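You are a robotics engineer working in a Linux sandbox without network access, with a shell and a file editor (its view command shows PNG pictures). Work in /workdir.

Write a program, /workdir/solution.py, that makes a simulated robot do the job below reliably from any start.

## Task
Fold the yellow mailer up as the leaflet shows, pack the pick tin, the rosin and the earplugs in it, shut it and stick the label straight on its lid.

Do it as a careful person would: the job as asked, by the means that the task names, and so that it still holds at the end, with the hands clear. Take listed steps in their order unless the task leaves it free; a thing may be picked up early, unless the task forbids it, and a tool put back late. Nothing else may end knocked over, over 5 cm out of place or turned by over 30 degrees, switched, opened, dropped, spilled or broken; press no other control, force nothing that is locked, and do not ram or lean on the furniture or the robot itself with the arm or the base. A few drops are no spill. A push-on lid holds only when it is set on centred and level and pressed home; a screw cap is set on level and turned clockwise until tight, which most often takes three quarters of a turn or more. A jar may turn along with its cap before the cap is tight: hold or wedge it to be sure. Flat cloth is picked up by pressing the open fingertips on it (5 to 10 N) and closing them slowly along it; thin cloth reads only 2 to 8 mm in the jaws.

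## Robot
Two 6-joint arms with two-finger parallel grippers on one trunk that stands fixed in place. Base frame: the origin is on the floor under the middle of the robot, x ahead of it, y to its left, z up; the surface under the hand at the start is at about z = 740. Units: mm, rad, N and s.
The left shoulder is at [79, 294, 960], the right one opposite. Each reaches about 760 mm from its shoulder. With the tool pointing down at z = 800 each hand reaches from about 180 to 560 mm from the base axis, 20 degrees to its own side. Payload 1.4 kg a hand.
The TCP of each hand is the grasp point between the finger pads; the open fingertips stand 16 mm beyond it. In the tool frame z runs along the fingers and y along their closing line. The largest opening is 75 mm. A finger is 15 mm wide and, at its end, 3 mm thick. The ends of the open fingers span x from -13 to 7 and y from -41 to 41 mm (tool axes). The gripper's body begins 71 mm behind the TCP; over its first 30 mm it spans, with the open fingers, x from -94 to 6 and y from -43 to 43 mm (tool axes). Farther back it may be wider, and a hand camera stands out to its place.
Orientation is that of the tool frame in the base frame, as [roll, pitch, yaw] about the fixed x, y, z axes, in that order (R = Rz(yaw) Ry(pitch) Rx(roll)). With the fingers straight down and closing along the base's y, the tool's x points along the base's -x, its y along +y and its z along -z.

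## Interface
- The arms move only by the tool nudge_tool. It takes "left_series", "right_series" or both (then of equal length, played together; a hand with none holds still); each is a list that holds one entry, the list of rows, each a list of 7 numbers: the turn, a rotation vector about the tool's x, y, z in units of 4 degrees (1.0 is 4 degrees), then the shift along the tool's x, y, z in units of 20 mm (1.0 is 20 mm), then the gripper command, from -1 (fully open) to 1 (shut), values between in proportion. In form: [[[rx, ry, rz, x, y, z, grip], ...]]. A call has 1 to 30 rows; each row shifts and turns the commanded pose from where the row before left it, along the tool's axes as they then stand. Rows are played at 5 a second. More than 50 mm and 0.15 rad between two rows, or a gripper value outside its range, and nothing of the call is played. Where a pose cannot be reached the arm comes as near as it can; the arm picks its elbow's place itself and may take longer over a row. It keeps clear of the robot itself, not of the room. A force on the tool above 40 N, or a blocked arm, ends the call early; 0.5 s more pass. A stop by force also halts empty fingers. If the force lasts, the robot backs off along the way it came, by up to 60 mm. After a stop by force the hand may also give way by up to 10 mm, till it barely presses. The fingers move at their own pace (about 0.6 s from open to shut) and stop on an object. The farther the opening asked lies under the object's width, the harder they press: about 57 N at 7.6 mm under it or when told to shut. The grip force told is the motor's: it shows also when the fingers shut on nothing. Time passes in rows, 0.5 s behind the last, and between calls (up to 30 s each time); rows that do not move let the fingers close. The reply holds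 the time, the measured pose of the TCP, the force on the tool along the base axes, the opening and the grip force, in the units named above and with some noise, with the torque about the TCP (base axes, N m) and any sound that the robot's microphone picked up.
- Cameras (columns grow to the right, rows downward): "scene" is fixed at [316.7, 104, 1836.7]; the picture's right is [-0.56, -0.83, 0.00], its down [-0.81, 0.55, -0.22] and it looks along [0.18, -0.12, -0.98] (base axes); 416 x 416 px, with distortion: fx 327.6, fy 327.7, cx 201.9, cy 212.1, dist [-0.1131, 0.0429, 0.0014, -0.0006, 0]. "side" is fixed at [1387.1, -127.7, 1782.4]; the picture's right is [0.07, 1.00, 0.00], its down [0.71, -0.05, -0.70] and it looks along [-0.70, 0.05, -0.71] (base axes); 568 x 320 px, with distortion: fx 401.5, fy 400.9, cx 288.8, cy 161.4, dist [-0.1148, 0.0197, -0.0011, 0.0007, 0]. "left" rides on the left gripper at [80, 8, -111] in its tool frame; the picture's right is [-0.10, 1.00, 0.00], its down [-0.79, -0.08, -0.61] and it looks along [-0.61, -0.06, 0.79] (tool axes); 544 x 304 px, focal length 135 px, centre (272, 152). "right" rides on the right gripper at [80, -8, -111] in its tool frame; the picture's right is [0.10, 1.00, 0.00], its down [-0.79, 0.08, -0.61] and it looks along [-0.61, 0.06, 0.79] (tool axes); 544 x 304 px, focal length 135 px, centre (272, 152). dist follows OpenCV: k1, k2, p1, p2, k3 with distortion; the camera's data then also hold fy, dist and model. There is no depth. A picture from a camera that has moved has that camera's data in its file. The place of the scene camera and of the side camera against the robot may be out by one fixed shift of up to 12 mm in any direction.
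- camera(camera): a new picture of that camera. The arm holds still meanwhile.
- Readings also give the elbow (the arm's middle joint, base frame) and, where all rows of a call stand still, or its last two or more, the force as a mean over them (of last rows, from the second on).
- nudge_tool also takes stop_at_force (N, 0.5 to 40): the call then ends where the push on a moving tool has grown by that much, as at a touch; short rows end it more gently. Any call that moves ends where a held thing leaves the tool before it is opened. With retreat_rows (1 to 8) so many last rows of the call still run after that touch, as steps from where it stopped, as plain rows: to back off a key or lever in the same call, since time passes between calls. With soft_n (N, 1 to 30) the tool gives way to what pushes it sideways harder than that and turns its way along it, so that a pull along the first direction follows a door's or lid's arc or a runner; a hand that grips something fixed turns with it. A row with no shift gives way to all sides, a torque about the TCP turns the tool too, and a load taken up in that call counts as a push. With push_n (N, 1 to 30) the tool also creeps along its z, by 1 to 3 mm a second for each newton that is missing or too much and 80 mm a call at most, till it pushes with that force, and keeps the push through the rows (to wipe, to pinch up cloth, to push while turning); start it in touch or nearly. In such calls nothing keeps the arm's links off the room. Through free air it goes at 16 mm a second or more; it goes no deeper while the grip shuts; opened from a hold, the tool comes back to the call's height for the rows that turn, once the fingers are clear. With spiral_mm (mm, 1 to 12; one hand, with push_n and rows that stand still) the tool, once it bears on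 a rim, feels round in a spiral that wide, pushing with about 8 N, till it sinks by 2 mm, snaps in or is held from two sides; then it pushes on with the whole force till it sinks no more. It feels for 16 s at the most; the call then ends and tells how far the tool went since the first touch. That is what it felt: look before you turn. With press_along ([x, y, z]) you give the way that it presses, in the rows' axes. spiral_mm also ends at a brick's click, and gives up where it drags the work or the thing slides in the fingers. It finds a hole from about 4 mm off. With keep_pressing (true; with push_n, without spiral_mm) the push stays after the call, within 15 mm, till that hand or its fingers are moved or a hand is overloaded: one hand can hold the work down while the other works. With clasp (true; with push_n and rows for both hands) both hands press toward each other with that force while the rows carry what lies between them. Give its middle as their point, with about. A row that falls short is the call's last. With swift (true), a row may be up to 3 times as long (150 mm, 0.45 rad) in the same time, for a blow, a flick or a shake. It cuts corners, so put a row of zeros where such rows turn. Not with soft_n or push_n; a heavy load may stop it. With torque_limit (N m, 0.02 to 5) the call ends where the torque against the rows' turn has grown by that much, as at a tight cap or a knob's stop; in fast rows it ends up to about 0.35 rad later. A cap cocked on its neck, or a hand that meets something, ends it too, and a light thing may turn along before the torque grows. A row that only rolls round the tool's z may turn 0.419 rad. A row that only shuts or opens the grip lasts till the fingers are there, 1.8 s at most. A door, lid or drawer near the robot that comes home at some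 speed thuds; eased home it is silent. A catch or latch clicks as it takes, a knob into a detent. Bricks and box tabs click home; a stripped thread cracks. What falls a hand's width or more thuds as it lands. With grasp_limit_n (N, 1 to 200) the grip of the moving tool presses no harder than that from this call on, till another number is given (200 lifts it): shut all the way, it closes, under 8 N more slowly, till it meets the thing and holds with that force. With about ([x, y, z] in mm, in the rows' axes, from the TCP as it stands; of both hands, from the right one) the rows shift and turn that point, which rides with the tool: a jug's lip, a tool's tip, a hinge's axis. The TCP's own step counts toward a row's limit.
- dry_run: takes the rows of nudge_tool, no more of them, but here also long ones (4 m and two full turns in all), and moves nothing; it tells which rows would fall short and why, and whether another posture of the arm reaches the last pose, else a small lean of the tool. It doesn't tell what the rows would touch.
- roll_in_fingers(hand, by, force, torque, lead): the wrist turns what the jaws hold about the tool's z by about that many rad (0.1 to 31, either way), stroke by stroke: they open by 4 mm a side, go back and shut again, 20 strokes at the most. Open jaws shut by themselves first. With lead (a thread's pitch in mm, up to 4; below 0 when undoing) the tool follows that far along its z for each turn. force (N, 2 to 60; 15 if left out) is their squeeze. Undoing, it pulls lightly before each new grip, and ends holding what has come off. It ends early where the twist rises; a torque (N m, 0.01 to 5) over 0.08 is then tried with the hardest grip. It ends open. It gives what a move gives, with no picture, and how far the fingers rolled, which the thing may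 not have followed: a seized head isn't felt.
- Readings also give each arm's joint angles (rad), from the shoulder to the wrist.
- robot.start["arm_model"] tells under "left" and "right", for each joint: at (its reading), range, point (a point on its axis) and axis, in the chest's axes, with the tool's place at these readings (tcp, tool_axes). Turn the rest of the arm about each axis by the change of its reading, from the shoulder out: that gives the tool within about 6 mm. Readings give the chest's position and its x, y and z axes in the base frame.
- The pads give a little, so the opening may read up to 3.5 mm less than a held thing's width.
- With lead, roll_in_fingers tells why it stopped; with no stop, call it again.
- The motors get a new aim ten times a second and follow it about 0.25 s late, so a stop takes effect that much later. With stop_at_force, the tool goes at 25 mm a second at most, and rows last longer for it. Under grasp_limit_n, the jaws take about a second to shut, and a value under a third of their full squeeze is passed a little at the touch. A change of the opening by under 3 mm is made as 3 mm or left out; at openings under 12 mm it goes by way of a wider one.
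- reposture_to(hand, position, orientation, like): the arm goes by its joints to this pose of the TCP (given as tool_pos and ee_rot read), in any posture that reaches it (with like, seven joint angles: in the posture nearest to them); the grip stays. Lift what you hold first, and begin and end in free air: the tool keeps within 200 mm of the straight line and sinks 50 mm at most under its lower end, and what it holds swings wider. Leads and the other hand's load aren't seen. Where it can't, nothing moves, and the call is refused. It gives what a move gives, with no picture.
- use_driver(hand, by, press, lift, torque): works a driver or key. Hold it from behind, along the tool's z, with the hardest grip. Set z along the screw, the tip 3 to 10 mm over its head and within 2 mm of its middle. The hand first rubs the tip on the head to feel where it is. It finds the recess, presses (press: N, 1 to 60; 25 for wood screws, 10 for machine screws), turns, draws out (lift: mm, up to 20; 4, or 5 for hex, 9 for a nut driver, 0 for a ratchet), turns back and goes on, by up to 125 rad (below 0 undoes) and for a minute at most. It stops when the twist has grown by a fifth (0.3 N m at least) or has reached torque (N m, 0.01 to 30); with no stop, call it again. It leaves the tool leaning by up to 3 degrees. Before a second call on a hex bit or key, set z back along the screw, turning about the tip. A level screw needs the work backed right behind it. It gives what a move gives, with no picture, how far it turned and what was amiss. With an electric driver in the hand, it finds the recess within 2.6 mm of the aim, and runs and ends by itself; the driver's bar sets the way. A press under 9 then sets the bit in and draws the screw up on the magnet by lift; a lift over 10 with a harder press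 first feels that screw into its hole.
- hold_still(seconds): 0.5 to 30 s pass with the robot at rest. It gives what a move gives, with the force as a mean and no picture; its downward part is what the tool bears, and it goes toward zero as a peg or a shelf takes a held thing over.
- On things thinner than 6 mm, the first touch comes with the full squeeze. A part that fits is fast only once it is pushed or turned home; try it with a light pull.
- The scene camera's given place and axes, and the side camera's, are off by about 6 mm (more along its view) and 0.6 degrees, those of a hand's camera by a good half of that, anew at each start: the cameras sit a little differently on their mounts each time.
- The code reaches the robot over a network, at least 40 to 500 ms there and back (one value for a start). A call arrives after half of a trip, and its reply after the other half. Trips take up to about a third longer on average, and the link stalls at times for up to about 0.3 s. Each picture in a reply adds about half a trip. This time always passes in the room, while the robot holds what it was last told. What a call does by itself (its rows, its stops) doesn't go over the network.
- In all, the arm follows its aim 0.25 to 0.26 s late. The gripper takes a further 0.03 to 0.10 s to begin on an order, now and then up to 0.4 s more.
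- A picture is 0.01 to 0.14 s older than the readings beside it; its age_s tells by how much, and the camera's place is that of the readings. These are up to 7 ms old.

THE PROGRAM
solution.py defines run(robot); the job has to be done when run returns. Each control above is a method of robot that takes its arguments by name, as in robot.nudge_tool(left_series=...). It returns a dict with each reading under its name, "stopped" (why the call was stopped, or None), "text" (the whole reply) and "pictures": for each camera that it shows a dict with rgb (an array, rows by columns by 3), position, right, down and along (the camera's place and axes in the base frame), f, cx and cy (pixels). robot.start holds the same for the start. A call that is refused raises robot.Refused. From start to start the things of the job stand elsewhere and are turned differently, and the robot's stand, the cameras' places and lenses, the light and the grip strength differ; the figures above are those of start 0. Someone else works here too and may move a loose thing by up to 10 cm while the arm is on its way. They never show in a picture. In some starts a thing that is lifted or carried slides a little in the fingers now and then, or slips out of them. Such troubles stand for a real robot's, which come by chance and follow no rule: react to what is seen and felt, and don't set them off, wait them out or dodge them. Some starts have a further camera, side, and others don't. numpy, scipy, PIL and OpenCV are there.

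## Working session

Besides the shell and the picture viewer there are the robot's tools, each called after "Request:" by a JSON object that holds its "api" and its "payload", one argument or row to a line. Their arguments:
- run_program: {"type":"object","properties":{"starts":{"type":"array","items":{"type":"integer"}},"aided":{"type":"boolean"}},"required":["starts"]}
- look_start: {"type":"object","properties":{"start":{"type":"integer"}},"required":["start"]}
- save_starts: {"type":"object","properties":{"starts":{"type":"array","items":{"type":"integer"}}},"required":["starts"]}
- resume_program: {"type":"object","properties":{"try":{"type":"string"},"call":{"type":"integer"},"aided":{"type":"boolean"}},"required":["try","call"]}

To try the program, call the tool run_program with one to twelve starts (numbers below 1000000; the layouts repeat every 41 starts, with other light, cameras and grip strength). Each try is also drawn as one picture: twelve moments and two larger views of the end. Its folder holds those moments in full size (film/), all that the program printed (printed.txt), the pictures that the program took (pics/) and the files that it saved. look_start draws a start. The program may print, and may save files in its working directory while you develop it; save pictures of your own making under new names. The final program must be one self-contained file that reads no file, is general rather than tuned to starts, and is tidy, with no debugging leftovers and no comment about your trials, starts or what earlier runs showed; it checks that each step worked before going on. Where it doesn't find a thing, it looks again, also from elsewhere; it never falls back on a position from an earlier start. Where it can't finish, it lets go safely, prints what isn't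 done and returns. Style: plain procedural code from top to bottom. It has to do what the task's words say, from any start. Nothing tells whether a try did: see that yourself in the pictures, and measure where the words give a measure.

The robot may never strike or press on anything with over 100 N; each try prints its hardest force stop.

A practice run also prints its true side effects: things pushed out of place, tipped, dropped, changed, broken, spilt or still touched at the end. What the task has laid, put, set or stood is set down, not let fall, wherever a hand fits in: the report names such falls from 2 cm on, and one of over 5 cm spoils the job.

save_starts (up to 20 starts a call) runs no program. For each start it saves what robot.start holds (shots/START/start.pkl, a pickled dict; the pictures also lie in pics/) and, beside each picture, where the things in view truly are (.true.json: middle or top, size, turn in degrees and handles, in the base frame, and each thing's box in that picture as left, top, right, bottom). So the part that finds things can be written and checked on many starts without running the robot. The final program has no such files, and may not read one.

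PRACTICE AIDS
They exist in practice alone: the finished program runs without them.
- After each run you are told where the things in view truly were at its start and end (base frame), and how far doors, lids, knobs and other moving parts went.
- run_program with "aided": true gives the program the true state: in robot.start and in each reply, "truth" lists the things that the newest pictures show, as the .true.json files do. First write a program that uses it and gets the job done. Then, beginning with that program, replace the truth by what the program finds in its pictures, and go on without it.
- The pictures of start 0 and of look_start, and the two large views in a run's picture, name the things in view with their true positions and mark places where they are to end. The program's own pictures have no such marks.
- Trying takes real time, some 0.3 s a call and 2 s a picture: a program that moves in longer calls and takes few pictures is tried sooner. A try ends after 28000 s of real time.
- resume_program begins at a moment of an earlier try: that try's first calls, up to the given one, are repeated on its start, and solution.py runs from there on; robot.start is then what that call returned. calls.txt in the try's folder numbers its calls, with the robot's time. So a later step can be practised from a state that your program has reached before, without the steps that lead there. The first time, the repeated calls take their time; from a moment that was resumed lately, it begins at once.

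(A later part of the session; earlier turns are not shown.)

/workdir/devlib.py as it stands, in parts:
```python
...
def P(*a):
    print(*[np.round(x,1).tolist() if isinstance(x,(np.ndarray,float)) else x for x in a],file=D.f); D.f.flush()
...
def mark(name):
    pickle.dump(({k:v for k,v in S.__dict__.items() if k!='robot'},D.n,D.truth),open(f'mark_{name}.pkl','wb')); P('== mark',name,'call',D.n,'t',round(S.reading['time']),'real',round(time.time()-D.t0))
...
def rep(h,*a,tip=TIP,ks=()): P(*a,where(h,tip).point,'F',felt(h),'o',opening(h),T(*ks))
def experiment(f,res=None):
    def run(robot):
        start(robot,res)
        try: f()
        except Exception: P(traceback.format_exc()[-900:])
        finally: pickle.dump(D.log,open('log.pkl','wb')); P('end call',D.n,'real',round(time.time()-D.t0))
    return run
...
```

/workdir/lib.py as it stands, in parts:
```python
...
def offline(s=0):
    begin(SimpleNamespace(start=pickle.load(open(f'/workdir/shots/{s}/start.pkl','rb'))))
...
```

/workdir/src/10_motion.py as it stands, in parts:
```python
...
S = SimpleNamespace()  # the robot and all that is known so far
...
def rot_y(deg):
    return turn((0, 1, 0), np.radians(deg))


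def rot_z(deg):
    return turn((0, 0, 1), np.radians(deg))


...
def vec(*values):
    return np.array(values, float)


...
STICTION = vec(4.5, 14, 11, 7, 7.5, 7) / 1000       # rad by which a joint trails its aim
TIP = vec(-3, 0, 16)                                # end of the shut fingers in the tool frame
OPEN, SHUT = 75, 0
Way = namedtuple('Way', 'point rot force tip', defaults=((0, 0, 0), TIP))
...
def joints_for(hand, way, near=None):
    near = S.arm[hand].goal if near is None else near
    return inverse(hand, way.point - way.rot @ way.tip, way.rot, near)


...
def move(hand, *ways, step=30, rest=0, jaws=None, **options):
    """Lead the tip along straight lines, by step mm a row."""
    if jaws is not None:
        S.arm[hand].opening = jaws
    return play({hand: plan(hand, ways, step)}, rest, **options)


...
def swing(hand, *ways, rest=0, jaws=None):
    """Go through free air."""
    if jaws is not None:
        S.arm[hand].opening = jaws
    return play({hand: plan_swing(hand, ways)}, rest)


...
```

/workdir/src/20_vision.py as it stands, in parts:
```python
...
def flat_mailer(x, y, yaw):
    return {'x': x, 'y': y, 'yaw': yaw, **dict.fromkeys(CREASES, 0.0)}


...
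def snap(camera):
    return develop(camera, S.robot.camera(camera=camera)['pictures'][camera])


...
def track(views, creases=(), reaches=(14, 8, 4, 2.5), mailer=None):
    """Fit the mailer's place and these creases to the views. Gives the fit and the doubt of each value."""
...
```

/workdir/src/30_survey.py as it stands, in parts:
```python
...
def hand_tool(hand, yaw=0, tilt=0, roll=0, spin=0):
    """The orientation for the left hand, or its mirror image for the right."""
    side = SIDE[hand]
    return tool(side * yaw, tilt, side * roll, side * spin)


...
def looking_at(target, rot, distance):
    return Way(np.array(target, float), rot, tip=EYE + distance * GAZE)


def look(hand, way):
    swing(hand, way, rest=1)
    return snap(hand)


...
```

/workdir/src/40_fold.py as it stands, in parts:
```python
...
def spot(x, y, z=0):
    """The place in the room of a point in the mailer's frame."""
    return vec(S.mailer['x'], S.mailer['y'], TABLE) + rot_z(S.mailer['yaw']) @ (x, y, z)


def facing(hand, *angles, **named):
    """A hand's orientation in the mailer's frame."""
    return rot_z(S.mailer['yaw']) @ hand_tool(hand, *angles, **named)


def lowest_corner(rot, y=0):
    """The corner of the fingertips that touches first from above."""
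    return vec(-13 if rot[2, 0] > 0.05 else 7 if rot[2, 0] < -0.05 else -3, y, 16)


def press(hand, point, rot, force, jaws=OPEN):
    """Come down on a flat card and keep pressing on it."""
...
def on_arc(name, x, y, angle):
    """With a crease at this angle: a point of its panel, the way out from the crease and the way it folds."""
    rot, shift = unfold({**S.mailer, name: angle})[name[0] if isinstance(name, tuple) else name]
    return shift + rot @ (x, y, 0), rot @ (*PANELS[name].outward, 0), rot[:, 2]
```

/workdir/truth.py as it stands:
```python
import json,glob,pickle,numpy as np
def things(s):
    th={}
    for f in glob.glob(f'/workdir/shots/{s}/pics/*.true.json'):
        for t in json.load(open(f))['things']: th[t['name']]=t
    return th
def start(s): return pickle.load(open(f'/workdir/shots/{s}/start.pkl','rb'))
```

```bash
cd /workdir; cat src/30_survey.py src/40_fold.py devlib.py lib.py o.sh mont.py solution.py
```

```text
# ---------------------------------------------------------------- getting one's bearings

EYE, GAZE = vec(80, 0, -111), vec(-0.61, 0, 0.79)   # a hand camera's place and axis in the tool frame


def hand_tool(hand, yaw=0, tilt=0, roll=0, spin=0):
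    """The orientation for the left hand, or its mirror image for the right."""
    side = SIDE[hand]
    return tool(side * yaw, tilt, side * roll, side * spin)


def home(hand):
    return Way(vec(260, SIDE[hand] * 330, 960), hand_tool(hand, 0, 10))


def looking_at(target, rot, distance):
    return Way(np.array(target, float), rot, tip=EYE + distance * GAZE)


def look(hand, way):
    swing(hand, way, rest=1)
    return snap(hand)


def survey():
    """Find the blank and learn from it how far each arm is from where it reads."""
    for attempt in range(4):
        play({hand: plan_swing(hand, [home(hand)]) for hand in HANDS})
        views = [snap('scene')] * (attempt > 0)
        for hand in HANDS:
            views.append(look(hand, Way(vec(330, SIDE[hand] * (170 - 30 * attempt), 960), hand_tool(hand, -25))))
            swing(hand, home(hand))
        score, mailer = find_blank(views)
        if score < 0.45:
            continue
        target, views = on_panel('bottom', 30, 0, mailer=mailer), []
        for hand in HANDS:
            for *angles, aside in ((-30, 0, 0, 0, 0), (-20, 10, 0, 70, 0), (-20, 15, -30, 90, 60), (0, 10, -45, 0, -40),
                                   (-40, 30, 0, -30, 0), (-30, 10, 0, -80, 0), (-30, -15, 0, 0, 100)):
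                rot = hand_tool(hand, *angles)
                distance = (TABLE + 95 - target[2] + (rot @ (EYE - TIP))[2]) / -(rot @ GAZE)[2]
                for nearer in (0, 50, 100, 150):
                    way = looking_at(target + (0, SIDE[hand] * (aside + nearer), 0), rot, min(distance, 330))
                    way = way._replace(point=way.point + UP * max(0, distance - 330) * -(rot @ GAZE)[2])
                    if joints_for(hand, way) is not None:
                        views.append(look(hand, way))
                        break
            swing(hand, home(hand))
        S.mailer, agree = fit_arms(views, mailer)
        if agree > 0.85:
            return
    raise GiveUp('the flat mailer was not found')


# ---------------------------------------------------------------- holding and creasing

def spot(x, y, z=0):
    """The place in the room of a point in the mailer's frame."""
    return vec(S.mailer['x'], S.mailer['y'], TABLE) + rot_z(S.mailer['yaw']) @ (x, y, z)


def facing(hand, *angles, **named):
    """A hand's orientation in the mailer's frame."""
    return rot_z(S.mailer['yaw']) @ hand_tool(hand, *angles, **named)


def lowest_corner(rot, y=0):
    """The corner of the fingertips that touches first from above."""
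    return vec(-13 if rot[2, 0] > 0.05 else 7 if rot[2, 0] < -0.05 else -3, y, 16)


def press(hand, point, rot, force, jaws=OPEN):
    """Come down on a flat card and keep pressing on it."""
    way = Way(point, rot, tip=lowest_corner(rot))
    swing(hand, way._replace(point=point + 60 * UP), jaws=jaws)
    move(hand, way._replace(point=point + 10 * UP), step=20)
    move(hand, way, way._replace(force=-3 * UP), step=4)
    move(hand, way._replace(force=-force * UP), rest=1)
    S.arm[hand].pressing = way


def let_go(hand, rise=60):
    way = S.arm[hand].pressing
    move(hand, way._replace(point=where(hand, way.tip).point), rest=1)
    move(hand, way._replace(point=way.point + 10 * UP), way._replace(point=way.point + rise * UP))


def on_arc(name, x, y, angle):
    """With a crease at this angle: a point of its panel, the way out from the crease and the way it folds."""
    rot, shift = unfold({**S.mailer, name: angle})[name[0] if isinstance(name, tuple) else name]
    return shift + rot @ (x, y, 0), rot @ (*PANELS[name].outward, 0), rot[:, 2]
exec(open('/workdir/lib.py').read())
import traceback,os,copy
D=SimpleNamespace(n=0,log=[],truth={},t0=time.time())
class Wrap:
    def __init__(s,r): s._r=r; s.start=r.start; s.Refused=r.Refused
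    def __getattr__(s,k):
        f=getattr(s._r,k)
        def g(**a):
            r=f(**a); D.n+=1
            for t in r.get('truth') or []: D.truth[t['name'].replace('yellow mailer ','')]=t
            if k=='camera':
                D.log.append(dict(n=D.n,cam=a['camera'],pic=r['pictures'][a['camera']],reading={x:y for x,y in S.reading.items() if x not in('pictures','truth','text')},truth=copy.deepcopy(D.truth),arm=copy.deepcopy(S.arm),mailer=dict(getattr(S,'mailer',{})),tag=getattr(D,'tag','')))
            elif k!='dry_run':
                odd=[l for l in r['text'].split('\n') if l and not l.startswith(('left_','right_','time','chest','stops so','stopped in','left joints','right joints','truth'))]
                if odd or r['stopped']: P('  !',D.n,r['stopped'],odd)
            return r
        return g
def P(*a):
    print(*[np.round(x,1).tolist() if isinstance(x,(np.ndarray,float)) else x for x in a],file=D.f); D.f.flush()
def start(robot,res=None):
    D.f=open('out.txt','w')
    if res:
        run=glob.glob(f'/workdir/runs/{res[0]}*')[0]
        st,D.n,D.truth=pickle.load(open(f'{run}/mark_{res[1]}.pkl','rb')); S.__dict__.update(st); S.robot=Wrap(robot)
    else:
        begin(Wrap(robot))
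        for t in robot.start.get('truth') or []: D.truth[t['name'].replace('yellow mailer ','')]=t
def mark(name):
    pickle.dump(({k:v for k,v in S.__dict__.items() if k!='robot'},D.n,D.truth),open(f'mark_{name}.pkl','wb')); P('== mark',name,'call',D.n,'t',round(S.reading['time']),'real',round(time.time()-D.t0))
NAMES={'front':'front wall','back':'back wall','lid':'','tuck':'tuck flap'}
def tname(k):
    if k in('front','back'): return k+' wall'
    if k=='lid': return 'lid'
    return k.replace('outer','outer wall').replace('inner','inner wall').replace('rim','wall top').replace('wing','lid wing')
def T(*ks,truth=None):
    t=truth or D.truth
    return [t.get(tname(k),{}).get('now') for k in ks]
def TM():
    t=D.truth.get('yellow mailer'); return t and (t['centre'],t['yaw']+90,t.get('tilt'))
def sync(*ks):
    for k in ks or CREASES:
        v=T(k)[0]
        if v is not None: S.mailer[k]=v
def rep(h,*a,tip=TIP,ks=()): P(*a,where(h,tip).point,'F',felt(h),'o',opening(h),T(*ks))
def experiment(f,res=None):
    def run(robot):
        start(robot,res)
        try: f()
        except Exception: P(traceback.format_exc()[-900:])
        finally: pickle.dump(D.log,open('log.pkl','wb')); P('end call',D.n,'real',round(time.time()-D.t0))
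    return run
import re
def dry(tg):
    """tg: hand -> list of ways; returns first short row (0-based) or None, and reason"""
    a={}; n=max(map(len,tg.values()))
    for h,W in tg.items():
        p,R=S.arm[h].aim; rows=[]
        for w in W+[W[-1]]*(n-len(W)):
            t=w.point-w.rot@w.tip; rows.append([*(np.degrees(to_vector(R.T@w.rot))/4).tolist(),*(R.T@(t-p)/20).tolist(),1-2*S.arm[h].opening/75]); p,R=t,w.rot
        a[h+'_series']=[rows]
    t=S.robot.dry_run(**a)['text']; m=re.findall(r'\(row (\d+): ([^;]*)',t)
    if not m: return None,''
    m=min(m,key=lambda x:int(x[0])); return int(m[0])-1,m[1]
import glob
for _f in sorted(glob.glob('/workdir/src/*.py')): exec(compile(open(_f).read(),_f,'exec'))
import pickle,time,sys
def offline(s=0):
    begin(SimpleNamespace(start=pickle.load(open(f'/workdir/shots/{s}/start.pkl','rb'))))
np.set_printoptions(suppress=True,precision=1,linewidth=200)
import types
_m=sys.modules['waymod']=types.ModuleType('waymod'); _m.Way=Way; Way.__module__='waymod'
#!/bin/bash
d=$(ls -d /workdir/runs/* | tail -1); n=$(basename $d | cut -d_ -f1); for r in /workdir/runs/${n}_*; do echo "## $(basename $r)"; cut -c1-${1:-260} $r/out.txt; done
from lib import *
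# mont.py run|- sel [overlay]
run=sorted(glob.glob('/workdir/runs/*'))[-1] if len(sys.argv)<2 or sys.argv[1]=='-' else sorted(glob.glob(f'/workdir/runs/{sys.argv[1]}*'))[0]
L=pickle.load(open(run+'/log.pkl','rb')); a=sys.argv[2] if len(sys.argv)>2 else '-6:'
sel=eval('L['+a+']') if ':' in a else [e for e in L if str(e['n']) in a.split(',')]
Ts=[]
for e in sel:
    S.reading=e['reading']; S.arm=e['arm']; v=develop(e['cam'],e['pic']); im=(255*(e['pic']['rgb']/255)**.75).astype('u1').copy()
    if len(sys.argv)>3 and e['mailer']:
        for u in outline_in(v,e['mailer'])[2]: im[int(round(u[1])),int(round(u[0]))]=(0,0,255)
    if e['cam'] in('side','scene'):
        m=e['mailer'] or dict(x=380,y=0); u=project(v,vec(m['x']+20,m['y'],800)); k=2.2*400/v.focus[0]*np.linalg.norm(v.place-(380,0,800))/1200
        im=cv2.warpAffine(im,np.float32([[k,0,272-k*u[0]],[0,k,152-k*u[1]]]),(544,304),flags=cv2.INTER_CUBIC)
    cv2.putText(im,f"{e['n']} {e['cam']} {e['tag']}",(3,15),0,.5,(0,255,255)); Ts.append(im)
n=3 if len(Ts)>4 else min(2,len(Ts))
while len(Ts)%n: Ts.append(Ts[0]*0)
cv2.imwrite('/workdir/v/m.png',np.vstack([np.hstack(Ts[i:i+n]) for i in range(0,len(Ts),n)])[...,::-1])
exec(open('/workdir/devlib.py').read())
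def exp():
    survey(); P(S.mailer['x'],S.mailer['y'],S.mailer['yaw'],TM(),[S.arm[h].offset*100 for h in HANDS]); mark('cal')
    h='left'
    for jaws in (0,):
      for ang in ((0,0,0,0),(0,20,0,0),(0,40,0,0),(0,-20,0,0),(0,-35,0,0),(0,0,-20,0),(0,0,-45,0),(0,0,-65,0),(0,0,-40,90),(0,0,-60,90),(0,0,-30,-70)):
        R=tool(*ang); p=spot(45,130,3)
        try:
            w=Way(p,R); swing(h,w._replace(point=p+40*UP),jaws=jaws); move(h,w._replace(point=p+10*UP),step=15); move(h,w._replace(force=-5*UP),step=4,rest=2)
        except GiveUp as e: P(ang,e); continue
        v=snap(h); f=fit_camera(v,S.mailer); w0=where(h,vec(0,0,0))
        t=f[0]+f[1]@v.axes.T@(w0.point-v.place) if f else w0.point*np.nan
        P(ang,'down in tool',np.round(-w0.rot[2],2).tolist(),'support model',w0.point[2]-743,'seen',t[2]-743,felt(h))
        move(h,w._replace(point=p+40*UP),step=15)
run=experiment(exp)
```

```bash
cd /workdir; ls v runs | head -100; ls start0/pics; cat runs/021_start12/solution.py 2>/dev/null | head -50; ls runs/021_start12
```

```text
runs:
003_start0
004_start2
005_start2
006_start2
007_start2
008_start2
009_start2
010_start2
011_start2
012_start2
013_start2
014_start2
015_start2
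016_start18
016_start22
016_start33
016_start5
016_start9
017_start2
018_start12
019_start12
020_start12
021_start12
022_start12
022_start22

v:
blank.npy
g.py
leaflet.png
m.png
m1.png
s0_left.png
s0_right.png
s0_scene.png
s0_side.png
z.py
000_left.json
000_left.png
000_right.json
000_right.png
000_scene.json
000_scene.png
000_side.json
000_side.png
exec(open('/workdir/devlib.py').read())
def exp():
    press('right',spot(-15,-10,3),facing('right',-75,35),20); rep('right','held')
    v=look('left',looking_at(spot(120,0),facing('left',-20,10,-20),300)); S.mailer,_=track([v]); P(S.mailer['x'],S.mailer['y'],S.mailer['yaw'])
    mark('held')
    h='left'; R=facing(h,0,0,-40,90); tip=vec(7,0,16); ks=('back','lid','tuck','left wing')
    arc=lambda a:on_arc('back',236,110,a)
    E,u,n=arc(0); E=E-1.5*UP
    swing(h,Way(E+14*u+50*UP,R,tip=tip),jaws=0)
    move(h,Way(E+14*u+8*UP,R,tip=tip),step=15); settle(h); rep(h,'above',tip=tip)
    move(h,Way(E+14*u,R,-2*UP,tip),step=3,rest=1); rep(h,'table',tip=tip)
    move(h,Way(E+3*u,R,-1.5*UP-2*u,tip),step=3); rep(h,'slide',tip=tip)
    move(h,Way(E+3*u,R,-1*UP-6*u,tip),step=3,rest=1); rep(h,'push',tip=tip); snap(h)
    for a in range(0,90,10):
        W=[]
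        for b in np.arange(a+2,a+10.1,2):
            E,u,n=arc(b); W.append(Way(E-1.5*UP+3*arc(0)[1],R,-6*u+1.3*n,tip))
        move(h,*W,step=10); rep(h,a+10,W[-1].point,tip=tip,ks=ks)
        if a in(10,40,80): snap('side'); snap(h)
run=experiment(exp,('018','cal'))
calls.txt
film
film.png
log.pkl
mark_held.pkl
out.txt
pics
printed.txt
solution.py
```

View /workdir/start0/pics/000_scene.png

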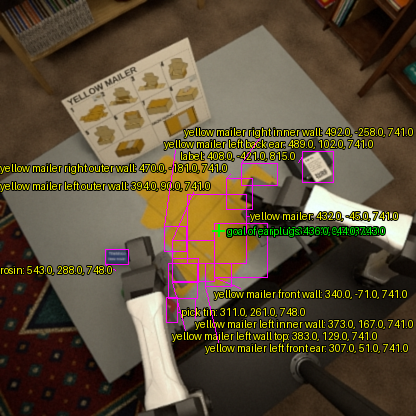

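View /workdir/v/leaflet.png

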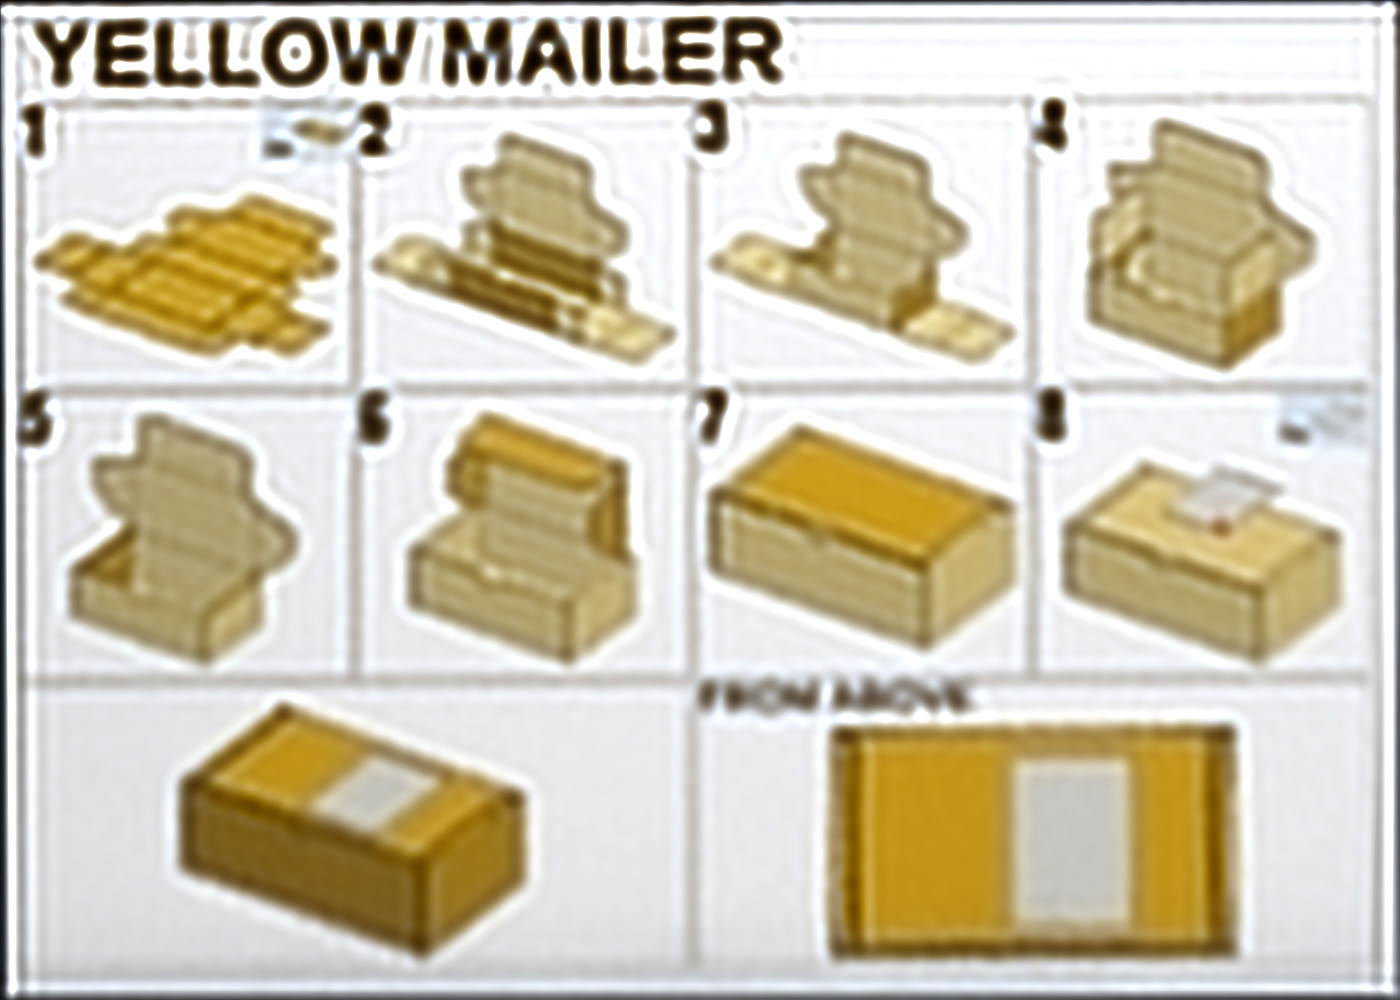

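```bash
cd /workdir; cat runs/021_start12/out.txt; python3 -c "
from truth import *
import json
for t in things(12).values() if isinstance(things(12),dict) else things(12): print(t)
" | cut -c1-330
```

```text
held [322.1, -12.2, 741.7] F [-2.5, -2.5, 25.4] o 74.9 []
344.3 -3.1 0.6
== mark held call 44 t 94 real 17
above [587.6, 111.1, 741.6] F [-2.7, 0.0, -1.1] o 0.0 []
table [586.4, 112.1, 734.4] F [-4.3, 0.2, 3.9] o 0.0 []
slide [583.7, 110.9, 737.2] F [3.1, 1.9, 0.5] o 0.0 []
push [562.4, 111.2, 738.1] F [5.9, 0.2, 3.4] o 0.0 []
10 [579.5, 109.4, 770.7] [526.5, 108.2, 753.9] F [3.4, -0.7, -1.1] o 0.0 [0.0, -0.0, None, -0.0]
20 [571.5, 109.3, 800.5] [516.7, 108.9, 783.6] F [5.7, -0.7, -0.9] o 0.0 [0.0, -0.0, None, -0.0]
30 [558.4, 109.1, 828.5] [507.5, 109.8, 809.6] F [4.0, 0.4, -0.5] o 0.0 [0.0, -0.0, None, -0.0]
40 [540.7, 109.0, 853.8] [492.4, 112.1, 831.7] F [3.5, -0.3, -0.2] o 0.0 [0.0, -0.0, None, -0.0]
50 [518.9, 108.7, 875.6] [473.1, 113.9, 853.9] F [3.1, 0.1, -0.2] o 0.0 [0.0, -0.0, None, -0.0]
60 [493.7, 108.5, 893.3] [453.1, 116.2, 871.2] F [2.6, 0.2, 1.4] o 0.0 [0.0, -0.0, None, -0.0]
70 [465.7, 108.2, 906.3] [430.6, 118.2, 882.4] F [4.2, 0.0, -0.7] o 0.0 [0.0, -0.0, None, -0.0]
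80 [435.9, 107.9, 914.3] [406.6, 119.5, 891.7] F [2.6, 0.1, -0.7] o 0.0 [0.0, -0.0, None, -0.0]
90 [405.2, 107.5, 917.0] [382.1, 119.2, 894.7] F [2.5, 0.2, 0.1] o 0.0 [0.0, -0.0, None, -0.0]
end call 68 real 73
{'name': 'yellow mailer', 'centre': [334.0, 1.0, 741.0], 'size': [206.0, 118.0, 3.0], 'yaw': -89.0, 'tilt': 0, 'foot_top_z': [740.0, 743.0], 'box': [75, 53, 195, 121]}
{'name': 'pick tin', 'centre': [260.0, 361.0, 748.0], 'size': [95.0, 57.0, 16.0], 'yaw': -108.0, 'tilt': 0, 'foot_top_z': [740.0, 756.0], 'box': [268, 0, 333, 47]}
{'name': 'yellow mailer inside', 'top': [338.0, 1.0, 743.0], 'size': [162.0, 91.0], 'yaw': -89.0}
{'name': 'rosin', 'centre': [469.0, 374.0, 748.0], 'size': [72.0, 44.0, 16.0], 'yaw': -80.0, 'tilt': 0, 'foot_top_z': [740.0, 756.0], 'box': [288, 117, 319, 141]}
{'name': 'earplugs', 'centre': [374.0, 350.0, 748.0], 'size': [74.0, 46.0, 17.0], 'yaw': -97.0, 'tilt': 0, 'foot_top_z': [740.0, 757.0], 'box': [276, 81, 312, 105]}
{'name': 'label', 'centre': [342.0, -362.0, 815.0], 'size': [64.0, 90.0, 0.0], 'yaw': -102.0, 'tilt': 0, 'foot_top_z': [814.0, 816.0], 'box': [0, 138, 10, 145]}
{'name': 'yellow mailer left inner wall', 'centre': [330.0, 221.0, 741.0], 'handles': [[329.0, 250.0, 741.0]], 'moves': 'turns', 'axis': [1.0, 0.02, 0.0], 'pivot': [330.0, 185.0, 741.0], 'now': 0.0, 'shut_open': [90.0, 0.0], 'box': [203, 43, 254, 106]}
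{'name': 'yellow mailer left wall top', 'centre': [330.0, 181.0, 741.0], 'moves': 'turns', 'axis': [1.0, 0.02, 0.0], 'pivot': [330.0, 178.0, 741.0], 'now': 0.0, 'shut_open': [90.0, 0.0], 'box': [200, 48, 225, 107]}
{'name': 'yellow mailer front wall', 'centre': [238.0, -1.0, 741.0], 'moves': 'turns', 'axis': [-0.02, 1.0, 0.0], 'pivot': [275.0, 0.0, 741.0], 'now': 0.0, 'shut_open': [90.0, 0.0], 'box': [30, 0, 161, 71]}
{'name': 'yellow mailer right front ear', 'centre': [241.0, -128.0, 741.0], 'handles': [[246.0, -148.0, 741.0]], 'moves': 'turns', 'axis': [-1.0, -0.02, 0.0], 'pivot': [239.0, -101.0, 741.0], 'now': -0.0, 'shut_open': [90.0, 0.0], 'box': [19, 24, 74, 73]}
{'name': 'yellow mailer left outer wall', 'centre': [331.0, 141.0, 741.0], 'moves': 'turns', 'axis': [1.0, 0.02, 0.0], 'pivot': [332.0, 104.0, 741.0], 'now': -0.0, 'shut_open': [90.0, 0.0], 'box': [163, 46, 223, 112]}
{'name': 'yellow mailer right outer wall', 'centre': [336.0, -140.0, 741.0], 'moves': 'turns', 'axis': [-1.0, -0.02, 0.0], 'pivot': [336.0, -103.0, 741.0], 'now': -0.0, 'shut_open': [90.0, 0.0], 'box': [47, 70, 123, 125]}
{'name': 'yellow mailer left back ear', 'centre': [426.0, 129.0, 741.0], 'handles': [[422.0, 149.0, 741.0]], 'moves': 'turns', 'axis': [1.0, 0.02, 0.0], 'pivot': [429.0, 102.0, 741.0], 'now': 0.0, 'shut_open': [90.0, 0.0], 'box': [194, 110, 223, 135]}
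{'name': 'yellow mailer right wall top', 'centre': [337.0, -180.0, 741.0], 'moves': 'turns', 'axis': [-1.0, -0.02, 0.0], 'pivot': [337.0, -177.0, 741.0], 'now': 0.0, 'shut_open': [90.0, 0.0], 'box': [46, 78, 99, 124]}
{'name': 'yellow mailer back wall', 'centre': [430.0, 2.0, 741.0], 'moves': 'turns', 'axis': [0.02, -1.0, 0.0], 'pivot': [393.0, 2.0, 741.0], 'now': -0.0, 'shut_open': [90.0, 0.0], 'box': [124, 112, 207, 143]}
{'name': 'yellow mailer left front ear', 'centre': [237.0, 125.0, 741.0], 'handles': [[240.0, 146.0, 741.0]], 'moves': 'turns', 'axis': [1.0, 0.02, 0.0], 'pivot': [235.0, 99.0, 741.0], 'now': -0.0, 'shut_open': [90.0, 0.0], 'box': [132, 0, 186, 52]}
```

```bash
cd /workdir; python3 - <<'E'
import re
s=open('src/10_motion.py').read()
s=s.replace("TIP = vec(-3, 0, 16) ","TIP = vec(0, 0, 14)  ")
open('src/10_motion.py','w').write(s)
s=open('src/40_fold.py').read()
s=s.replace("return vec(-13 if rot[2, 0] > 0.05 else 7 if rot[2, 0] < -0.05 else -3, y, 16)","return TIP + (-5 * np.clip(rot[2, 0] / 0.1, -1, 1), y, 0)")
open('src/40_fold.py','w').write(s)
E
cat > t.py <<'E'
from lib import *
offline(12); S.mailer=flat_mailer(340,0,0)
h='left'
for roll in (0,-20,-30,-40):
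  for lean in (0,5,8,12,16,20):
    R=facing(h,19,-lean,roll,90); tip=lowest_corner(R,37.5); ok=[]
    for a in (0,20,40,60,80,100):
        E,u,n=on_arc('back',234.5,111,a); q=joints_for(h,Way(E+10*u,R,tip=tip)); ok.append(int(q is not None))
    print(roll,lean,ok)
E
python3 t.py
```

```text
0 0 [0, 0, 0, 1, 1, 1]
0 5 [0, 0, 0, 0, 1, 1]
0 8 [0, 0, 0, 0, 0, 1]
0 12 [0, 0, 0, 0, 0, 1]
0 16 [0, 0, 0, 0, 0, 1]
0 20 [0, 0, 0, 0, 0, 0]
-20 0 [1, 1, 1, 1, 1, 1]
-20 5 [1, 1, 1, 1, 1, 1]
-20 8 [1, 1, 1, 1, 1, 1]
-20 12 [0, 0, 1, 1, 1, 1]
-20 16 [0, 0, 0, 1, 1, 1]
-20 20 [0, 0, 0, 0, 1, 1]
-30 0 [1, 1, 1, 1, 1, 1]
-30 5 [1, 1, 1, 1, 1, 1]
-30 8 [1, 1, 1, 1, 1, 1]
-30 12 [1, 1, 1, 1, 1, 1]
-30 16 [0, 1, 1, 1, 1, 1]
-30 20 [0, 0, 0, 1, 1, 1]
-40 0 [1, 1, 1, 1, 1, 1]
-40 5 [1, 1, 1, 1, 1, 1]
-40 8 [1, 1, 1, 1, 1, 1]
-40 12 [1, 1, 1, 1, 1, 1]
-40 16 [1, 1, 1, 1, 1, 1]
-40 20 [1, 1, 1, 1, 1, 1]
```

```bash
cd /workdir; cat > solution.py <<'E'
exec(open('/workdir/devlib.py').read())
def exp():
    press('right',spot(-15,-10,3),facing('right',-75,35),20); rep('right','held')
    v=look('left',looking_at(spot(120,0),facing('left',-20,10,-20),300)); S.mailer,_=track([v]); P(S.mailer['x'],S.mailer['y'],S.mailer['yaw'])
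    mark('held')
    h='left'; R=facing(h,19,-12,-35,90); tip=lowest_corner(R,37.5); ks=('back','lid','tuck','left wing')
    arc=lambda a:on_arc('back',234.5,111,a)
    E,u,n=arc(0); E=E-1.5*UP; m=rot_z(19)@u
    swing(h,Way(E+10*m+50*UP,R,tip=tip),jaws=75)
    move(h,Way(E+10*m+8*UP,R,tip=tip),step=15); rep(h,'above',E,tip=tip)
    move(h,Way(E+10*m,R,-4*UP,tip),step=3,rest=1); rep(h,'table',tip=tip)
    move(h,Way(E,R,-3*UP-3*m,tip),step=3); rep(h,'slide',tip=tip)
    move(h,Way(E,R,-2*UP-8*m,tip),step=3,rest=1); rep(h,'push',tip=tip); snap(h)
    for a in range(0,80,10):
        W=[]
        for b in np.arange(a+2,a+10.1,2):
            E,u,n=arc(b); W.append(Way(E-1.5*UP,R,-np.interp(b,[20,50],[8,3])*u+1.3*n,tip))
        move(h,*W,step=10); snap('side'); rep(h,a+10,W[-1].point,tip=tip,ks=ks)
        if a in(10,40,70): snap(h)
    mark('up')
run=experiment(exp,('022_start12','cal'))
E
```

```text
(no output)
```

Request:
{"api": "resume_program", "payload": {
  "try": "022_start12",
  "call": 38,
  "aided": true
}}

```text
start 12: the program ran to its end; ended at 122 s after 31 calls; force stops 0; side effects: merch mailer is still touched; picture: runs/023_start12/film.png
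truly, at the start (base frame, mm): yellow mailer middle [334.0, 1.0, 741.0], turned -89.0 degrees; pick tin middle [260.0, 361.0, 748.0], turned -108.0 degrees; yellow mailer inside top [338.0, 1.0, 743.0], turned -89.0 degrees; rosin middle [469.0, 374.0, 748.0], turned -80.0 degrees; earplugs middle [374.0, 350.0, 748.0], turned -97.0 degrees; label middle [342.0, -362.0, 815.0], turned -102.0 degrees; yellow mailer left inner wall middle [330.0, 221.0, 741.0], turned to 0.0 degrees (shut 90.0, open 0.0); yellow mailer left wall top middle [330.0, 181.0, 741.0], turned to 0.0 degrees (shut 90.0, open 0.0); yellow mailer front wall middle [238.0, -1.0, 741.0], turned to 0.0 degrees (shut 90.0, open 0.0); yellow mailer right front ear middle [241.0, -128.0, 741.0], turned to -0.0 degrees (shut 90.0, open 0.0); yellow mailer left outer wall middle [331.0, 141.0, 741.0], turned to -0.0 degrees (shut 90.0, open 0.0); yellow mailer right outer wall middle [336.0, -140.0, 741.0], turned to -0.0 degrees (shut 90.0, open 0.0); yellow mailer left back ear middle [426.0, 129.0, 741.0], turned to 0.0 degrees (shut 90.0, open 0.0); yellow mailer right wall top middle [337.0, -180.0, 741.0], turned to 0.0 degrees (shut 90.0, open 0.0); yellow mailer back wall middle [430.0, 2.0, 741.0], turned to -0.0 degrees (shut 90.0, open 0.0); yellow mailer left front ear middle [237.0, 125.0, 741.0], turned to -0.0 degrees (shut 90.0, open 0.0)
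truly, at the end (base frame, mm): yellow mailer middle [333.0, 1.0, 741.0], turned -88.0 degrees; pick tin middle [260.0, 361.0, 748.0], turned -108.0 degrees; yellow mailer inside top [337.0, 1.0, 743.0], turned -88.0 degrees; rosin middle [469.0, 374.0, 748.0], turned -80.0 degrees; earplugs middle [374.0, 350.0, 748.0], turned -97.0 degrees; label middle [342.0, -362.0, 815.0], turned -102.0 degrees; yellow mailer front wall middle [237.0, -2.0, 742.0], turned to 0.0 degrees (shut 90.0, open 0.0); yellow mailer back wall middle [429.0, 5.0, 741.0], turned to -0.0 degrees (shut 90.0, open 0.0); yellow mailer right outer wall middle [337.0, -139.0, 742.0], turned to 0.1 degrees (shut 90.0, open 0.0); yellow mailer right front ear middle [242.0, -128.0, 742.0], turned to 0.0 degrees (shut 90.0, open 0.0); yellow mailer left outer wall middle [328.0, 142.0, 742.0], turned to 0.0 degrees (shut 90.0, open 0.0); yellow mailer right back ear middle [431.0, -122.0, 742.0], turned to 0.0 degrees (shut 90.0, open 0.0); yellow mailer left front ear middle [234.0, 125.0, 742.0], turned to 0.0 degrees (shut 90.0, open 0.0); yellow mailer left back ear middle [423.0, 131.0, 742.0], turned to 0.0 degrees (shut 90.0, open 0.0); yellow mailer left wall top middle [327.0, 182.0, 742.0], turned to -0.0 degrees (shut 90.0, open 0.0); yellow mailer right inner wall middle [340.0, -219.0, 742.0], turned to -0.0 degrees (shut 90.0, open 0.0)
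truly, parts that move: yellow mailer left inner wall turns from 90 (shut) to 0 (open) degrees: 0 at the start, 0 to 0 on the way, 0 at the end; yellow mailer left wall top turns from 90 (shut) to 0 (open) degrees: 0 at the start, 0 to 0 on the way, -0 at the end; yellow mailer front wall turns from 90 (shut) to 0 (open) degrees: 0 at the start, 0 to 0 on the way, 0 at the end; yellow mailer right front ear turns from 90 (shut) to 0 (open) degrees: -0 at the start, -0 to -0 on the way, 0 at the end; yellow mailer left outer wall turns from 90 (shut) to 0 (open) degrees: -0 at the start, -0 to -0 on the way, 0 at the end; yellow mailer right outer wall turns from 90 (shut) to 0 (open) degrees: -0 at the start, -0 to 0.1 on the way, 0.1 at the end; yellow mailer left back ear turns from 90 (shut) to 0 (open) degrees: 0 at the start, 0 to 0 on the way, 0 at the end; yellow mailer right wall top turns from 90 (shut) to 0 (open) degrees: 0 at the start, 0 to 0 on the way, -0 at the end
```

```bash
cd /workdir; ./o.sh; python3 mont.py - 1::2
```

```text
## 023_start12
held [319.6, -14.9, 740.9] F [-2.2, -2.4, 26.1] o 74.9 []
343.4 -2.8 0.3
== mark held call 44 t 94 real 73
above [577.3, 109.4, 740.0] [586.9, 114.4, 747.3] F [-0.2, 0.0, 1.1] o 75.0 []
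table [582.1, 113.9, 738.6] F [-0.2, 1.0, 7.8] o 74.8 []
slide [577.2, 111.8, 739.5] F [5.4, 1.8, 3.1] o 75.0 []
push [573.3, 109.4, 739.4] F [10.0, 2.3, 1.3] o 75.0 []
10 [574.6, 109.4, 770.5] [569.9, 113.9, 765.2] F [7.3, 1.8, -1.4] o 75.0 [5.3, 4.9, None, 3.5]
20 [566.7, 109.3, 800.0] [560.0, 116.1, 790.9] F [10.1, 1.4, 0.2] o 75.0 [10.6, 10.0, None, 6.5]
30 [553.8, 109.3, 827.8] [492.5, 117.0, 800.1] F [3.0, -0.7, -1.2] o 75.0 [-0.0, 0.3, None, 0.2]
40 [536.2, 109.2, 852.8] [489.9, 113.4, 832.0] F [4.4, -1.9, -0.2] o 75.0 [-0.0, 0.3, None, 0.2]
50 [514.6, 109.1, 874.4] [483.5, 111.6, 860.5] F [2.3, -0.4, -0.8] o 75.0 [-0.0, 0.3, None, 0.2]
60 [489.6, 108.9, 892.0] [463.3, 113.1, 877.2] F [3.0, 0.1, 1.0] o 75.0 [-0.0, 0.3, None, 0.2]
70 [461.8, 108.8, 904.9] [436.9, 113.7, 889.9] F [2.4, -0.1, -0.5] o 75.0 [-0.0, 0.3, None, 0.2]
80 [432.3, 108.7, 912.8] [410.5, 113.7, 900.3] F [1.7, 0.3, -0.3] o 75.0 [-0.0, 0.3, None, 0.2]
== mark up call 69 t 122 real 120
end call 69 real 120
```

```bash
cd /workdir; python3 mont.py - 1:6; cat runs/023_start12/calls.txt | tail -32 | cut -c1-100 | head -20
```

```text
38 81.6 s nudge_tool
39 85.4 s nudge_tool
40 86.8 s nudge_tool
41 88.3 s nudge_tool
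42 90.3 s nudge_tool
43 93.6 s nudge_tool
44 93.9 s camera
45 98.0 s nudge_tool
46 99.5 s nudge_tool
47 101.0 s nudge_tool
48 102.5 s nudge_tool
49 103.9 s nudge_tool
50 104.2 s camera
51 106.0 s nudge_tool
52 106.3 s camera
53 108.2 s nudge_tool
54 108.4 s camera
55 108.7 s camera
56 110.5 s nudge_tool
57 110.8 s camera
```

View /workdir/v/m.png

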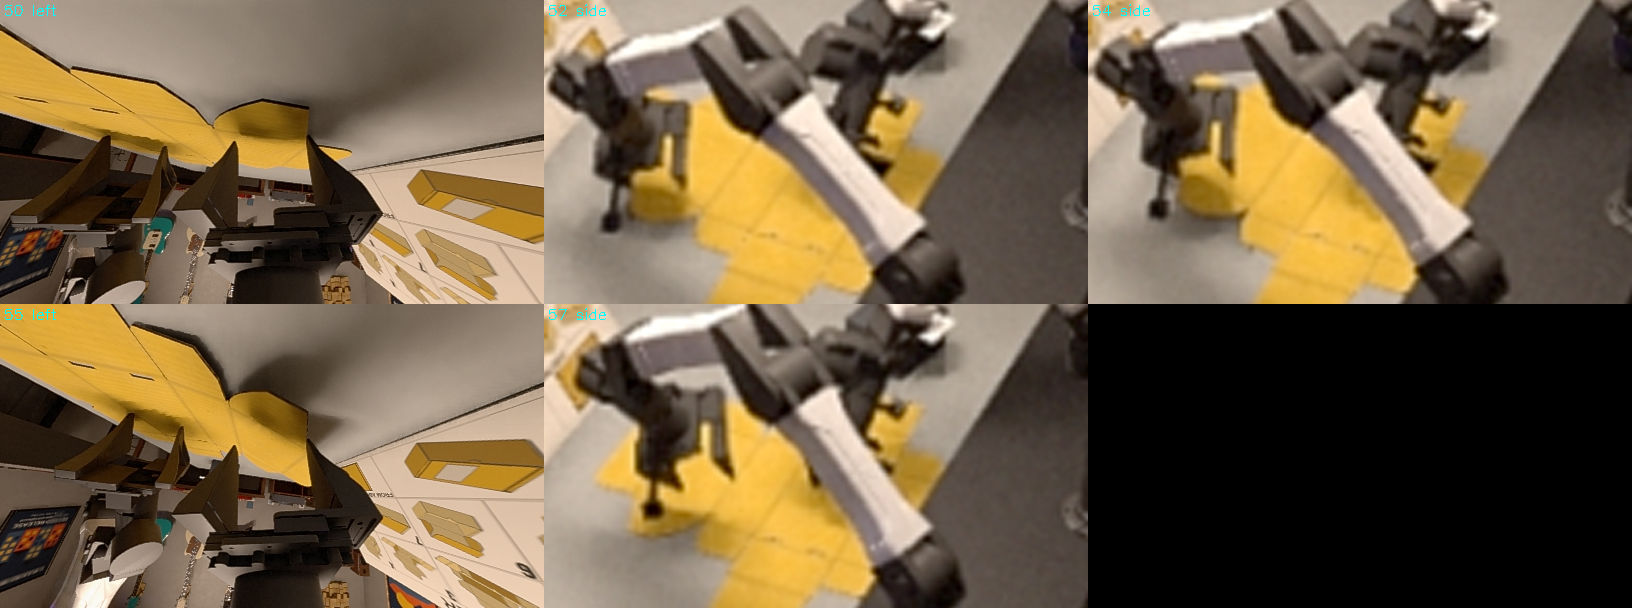

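```bash
cd /workdir
cat > t.py <<'E'
from lib import *
offline(12); S.mailer=flat_mailer(340,0,0)
h='left'
for roll in (-60,-70,-75):
  for yaw in (-20,0,20):
    ok=[]
    for a in (0,20,40,60,80,100):
        R=rot_y(-a*.8)@facing(h,yaw,0,roll+a*.3,0); tip=TIP+(0,37.5,0)
        E,u,n=on_arc('back',115,108,a); q=joints_for(h,Way(E,R,tip=tip)); ok.append(None if q is None else np.degrees(q[3:]).round().astype(int).tolist())
    print(roll,yaw,ok)
E
python3 t.py
```

```text
-60 -20 [[74, 32, -21], [39, 40, -13], [10, 51, -8], [-18, 64, -5], [-50, 82, -5], None]
-60 0 [[22, 31, 14], [1, 40, 15], [-21, 50, 15], [-46, 64, 15], [-77, 80, 12], None]
-60 20 [[-21, 40, 46], [-35, 47, 42], [-53, 57, 38], [-75, 69, 35], None, None]
-70 -20 [None, [50, 31, -23], [17, 39, -15], [-13, 51, -11], [-46, 66, -9], None]
-70 0 [[18, 21, 13], [-2, 28, 13], [-24, 38, 13], [-49, 49, 12], [-81, 63, 10], None]
-70 20 [[-40, 31, 53], [-51, 38, 46], [-67, 46, 41], None, None, None]
-75 -20 [None, [58, 26, -30], [22, 34, -20], [-9, 45, -14], [-43, 59, -12], [-86, 76, -13]]
-75 0 [[15, 15, 14], [-4, 23, 13], [-26, 32, 12], [-51, 42, 11], [-82, 55, 9], None]
-75 20 [[-51, 28, 59], [-60, 33, 50], [-74, 40, 44], None, None, None]
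```

```bash
cd /workdir; cat > solution.py <<'E'
exec(open('/workdir/devlib.py').read())
def friction_lift(h,name,x,y,to,lean=8,F=9,step=4):
    R=facing(h,0,0,-lean,0); tip=lowest_corner(R,37.5*SIDE[h])
    arc=lambda a:on_arc(name,x,y,a)
    E,u,n=arc(0); E=E-1.5*UP
    swing(h,Way(E+10*u+50*UP,R,tip=tip),jaws=75)
    move(h,Way(E+10*u+8*UP,R,tip=tip),step=15)
    move(h,Way(E+10*u,R,-3*UP,tip),Way(E,R,-3*UP-3*u,tip),Way(E,R,-2*UP-F*u,tip),step=3); rep(h,'push',E,tip=tip)
    W=[]
    for b in np.arange(step,to+.1,step):
        E,u,n=arc(b); W.append(Way(E-1.5*n,R,-np.interp(b,[to-15,to],[F,3])*u+1.3*n,tip))
    move(h,*W,step=10); snap(h); rep(h,'lifted',W[-1].point,tip=tip,ks=(name,'back'))
    move(h,Way(E+15*arc(0)[1],R,tip=tip),Way(E+40*arc(0)[1]+20*UP,R,tip=tip),step=10); snap(h); rep(h,'off',tip=tip,ks=(name,'back'))
def exp():
    press('right',spot(5,-10,3),facing('right',-70,35),25); rep('right','held')
    v=look('left',looking_at(spot(60,80),facing('left',-20,10,-20),260)); S.mailer,_=track([v]); P(S.mailer['x'],S.mailer['y'],S.mailer['yaw'])
    mark('held')
    h='left'; ks=('back','lid','left back ear','left wing')
    friction_lift(h,'left back ear',100,155,56)
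    mark('ear')
    tip=TIP+(0,39,0); ori=lambda a:rot_z(S.mailer['yaw'])@rot_y(-a*.7)@hand_tool(h,0,0,-72+a*.25,0)
    R=ori(0)
    swing(h,Way(spot(108,185,40),R,tip=tip)); move(h,Way(spot(108,175,6),R,tip=tip),step=15); rep(h,'front',spot(108,175,6),tip=tip)
    move(h,Way(spot(108,165,1),R,-1*UP,tip),Way(spot(108,110,1),R,-1*UP-vec(0,2,0),tip),step=6); snap(h); rep(h,'under',spot(108,110,1),tip=tip,ks=ks)
    for a in range(0,90,15):
        W=[]
        for b in np.arange(a+3,a+15.1,3):
            E,u,n=on_arc('back',108,np.interp(b,[0,20],[108,95]),b); W.append(Way(E-3*n,ori(b),4*n+vec(0,-2,0),tip))
        move(h,*W,step=10); snap(h if a%30 else 'side'); rep(h,a+15,W[-1].point,tip=tip,ks=ks)
    mark('up')
run=experiment(exp,('022_start12','cal'))
E
```

```text
(no output)
```

Request:
{"api": "resume_program", "payload": {
  "try": "022_start12",
  "call": 38,
  "aided": true
}}

```text
start 12: the program ran to its end; ended at 128 s after 29 calls; force stops 0; side effects: merch mailer is still touched; picture: runs/024_start12/film.png
truly, at the start (base frame, mm): yellow mailer middle [334.0, 1.0, 741.0], turned -89.0 degrees; pick tin middle [260.0, 361.0, 748.0], turned -108.0 degrees; yellow mailer inside top [338.0, 1.0, 743.0], turned -89.0 degrees; rosin middle [469.0, 374.0, 748.0], turned -80.0 degrees; earplugs middle [374.0, 350.0, 748.0], turned -97.0 degrees; label middle [342.0, -362.0, 815.0], turned -102.0 degrees; yellow mailer left inner wall middle [330.0, 221.0, 741.0], turned to 0.0 degrees (shut 90.0, open 0.0); yellow mailer left wall top middle [330.0, 181.0, 741.0], turned to 0.0 degrees (shut 90.0, open 0.0); yellow mailer front wall middle [238.0, -1.0, 741.0], turned to 0.0 degrees (shut 90.0, open 0.0); yellow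 mailer right front ear middle [241.0, -128.0, 741.0], turned to -0.0 degrees (shut 90.0, open 0.0); yellow mailer left outer wall middle [331.0, 141.0, 741.0], turned to -0.0 degrees (shut 90.0, open 0.0); yellow mailer right outer wall middle [336.0, -140.0, 741.0], turned to -0.0 degrees (shut 90.0, open 0.0); yellow mailer left back ear middle [426.0, 129.0, 741.0], turned to 0.0 degrees (shut 90.0, open 0.0); yellow mailer right wall top middle [337.0, -180.0, 741.0], turned to 0.0 degrees (shut 90.0, open 0.0); yellow mailer back wall middle [430.0, 2.0, 741.0], turned to -0.0 degrees (shut 90.0, open 0.0); yellow mailer left front ear middle [237.0, 125.0, 741.0], turned to -0.0 degrees (shut 90.0, open 0.0)
truly, at the end (base frame, mm): yellow mailer middle [334.0, 1.0, 741.0], turned -89.0 degrees; pick tin middle [260.0, 361.0, 748.0], turned -108.0 degrees; yellow mailer inside top [338.0, 1.0, 743.0], turned -89.0 degrees; rosin middle [469.0, 374.0, 748.0], turned -80.0 degrees; earplugs middle [374.0, 350.0, 748.0], turned -97.0 degrees; label middle [342.0, -362.0, 815.0], turned -102.0 degrees; yellow mailer left outer wall middle [331.0, 142.0, 741.0], turned to 0.0 degrees (shut 90.0, open 0.0); yellow mailer back wall middle [430.0, 3.0, 746.0], turned to 7.3 degrees (shut 90.0, open 0.0); yellow mailer front wall middle [238.0, -1.0, 741.0], turned to 0.0 degrees (shut 90.0, open 0.0); yellow mailer left back ear middle [423.0, 117.0, 768.0], turned to 56.7 degrees (shut 90.0, open 0.0); yellow mailer left front ear middle [237.0, 126.0, 742.0], turned to 0.0 degrees (shut 90.0, open 0.0); yellow mailer left wall top middle [331.0, 182.0, 741.0], turned to -0.0 degrees (shut 90.0, open 0.0); yellow mailer right outer wall middle [337.0, -139.0,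 741.0], turned to 0.0 degrees (shut 90.0, open 0.0); yellow mailer right back ear middle [431.0, -123.0, 746.0], turned to 0.0 degrees (shut 90.0, open 0.0); yellow mailer right front ear middle [242.0, -127.0, 742.0], turned to 0.0 degrees (shut 90.0, open 0.0); yellow mailer left inner wall middle [330.0, 222.0, 741.0], turned to -0.0 degrees (shut 90.0, open 0.0)
truly, parts that move: yellow mailer left inner wall turns from 90 (shut) to 0 (open) degrees: 0 at the start, 0 to 0 on the way, -0 at the end; yellow mailer left wall top turns from 90 (shut) to 0 (open) degrees: 0 at the start, 0 to 0 on the way, -0 at the end; yellow mailer front wall turns from 90 (shut) to 0 (open) degrees: 0 at the start, 0 to 0 on the way, 0 at the end; yellow mailer right front ear turns from 90 (shut) to 0 (open) degrees: -0 at the start, -0 to -0 on the way, 0 at the end; yellow mailer left outer wall turns from 90 (shut) to 0 (open) degrees: -0 at the start, -0 to -0 on the way, 0 at the end; yellow mailer right outer wall turns from 90 (shut) to 0 (open) degrees: -0 at the start, -0 to -0 on the way, 0 at the end; yellow mailer left back ear turns from 90 (shut) to 0 (open) degrees: 0 at the start, 0 to 109.7 on the way, 56.7 at the end; yellow mailer right wall top turns from 90 (shut) to 0 (open) degrees: 0 at the start, 0 to 0 on the way, -0 at the end
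```

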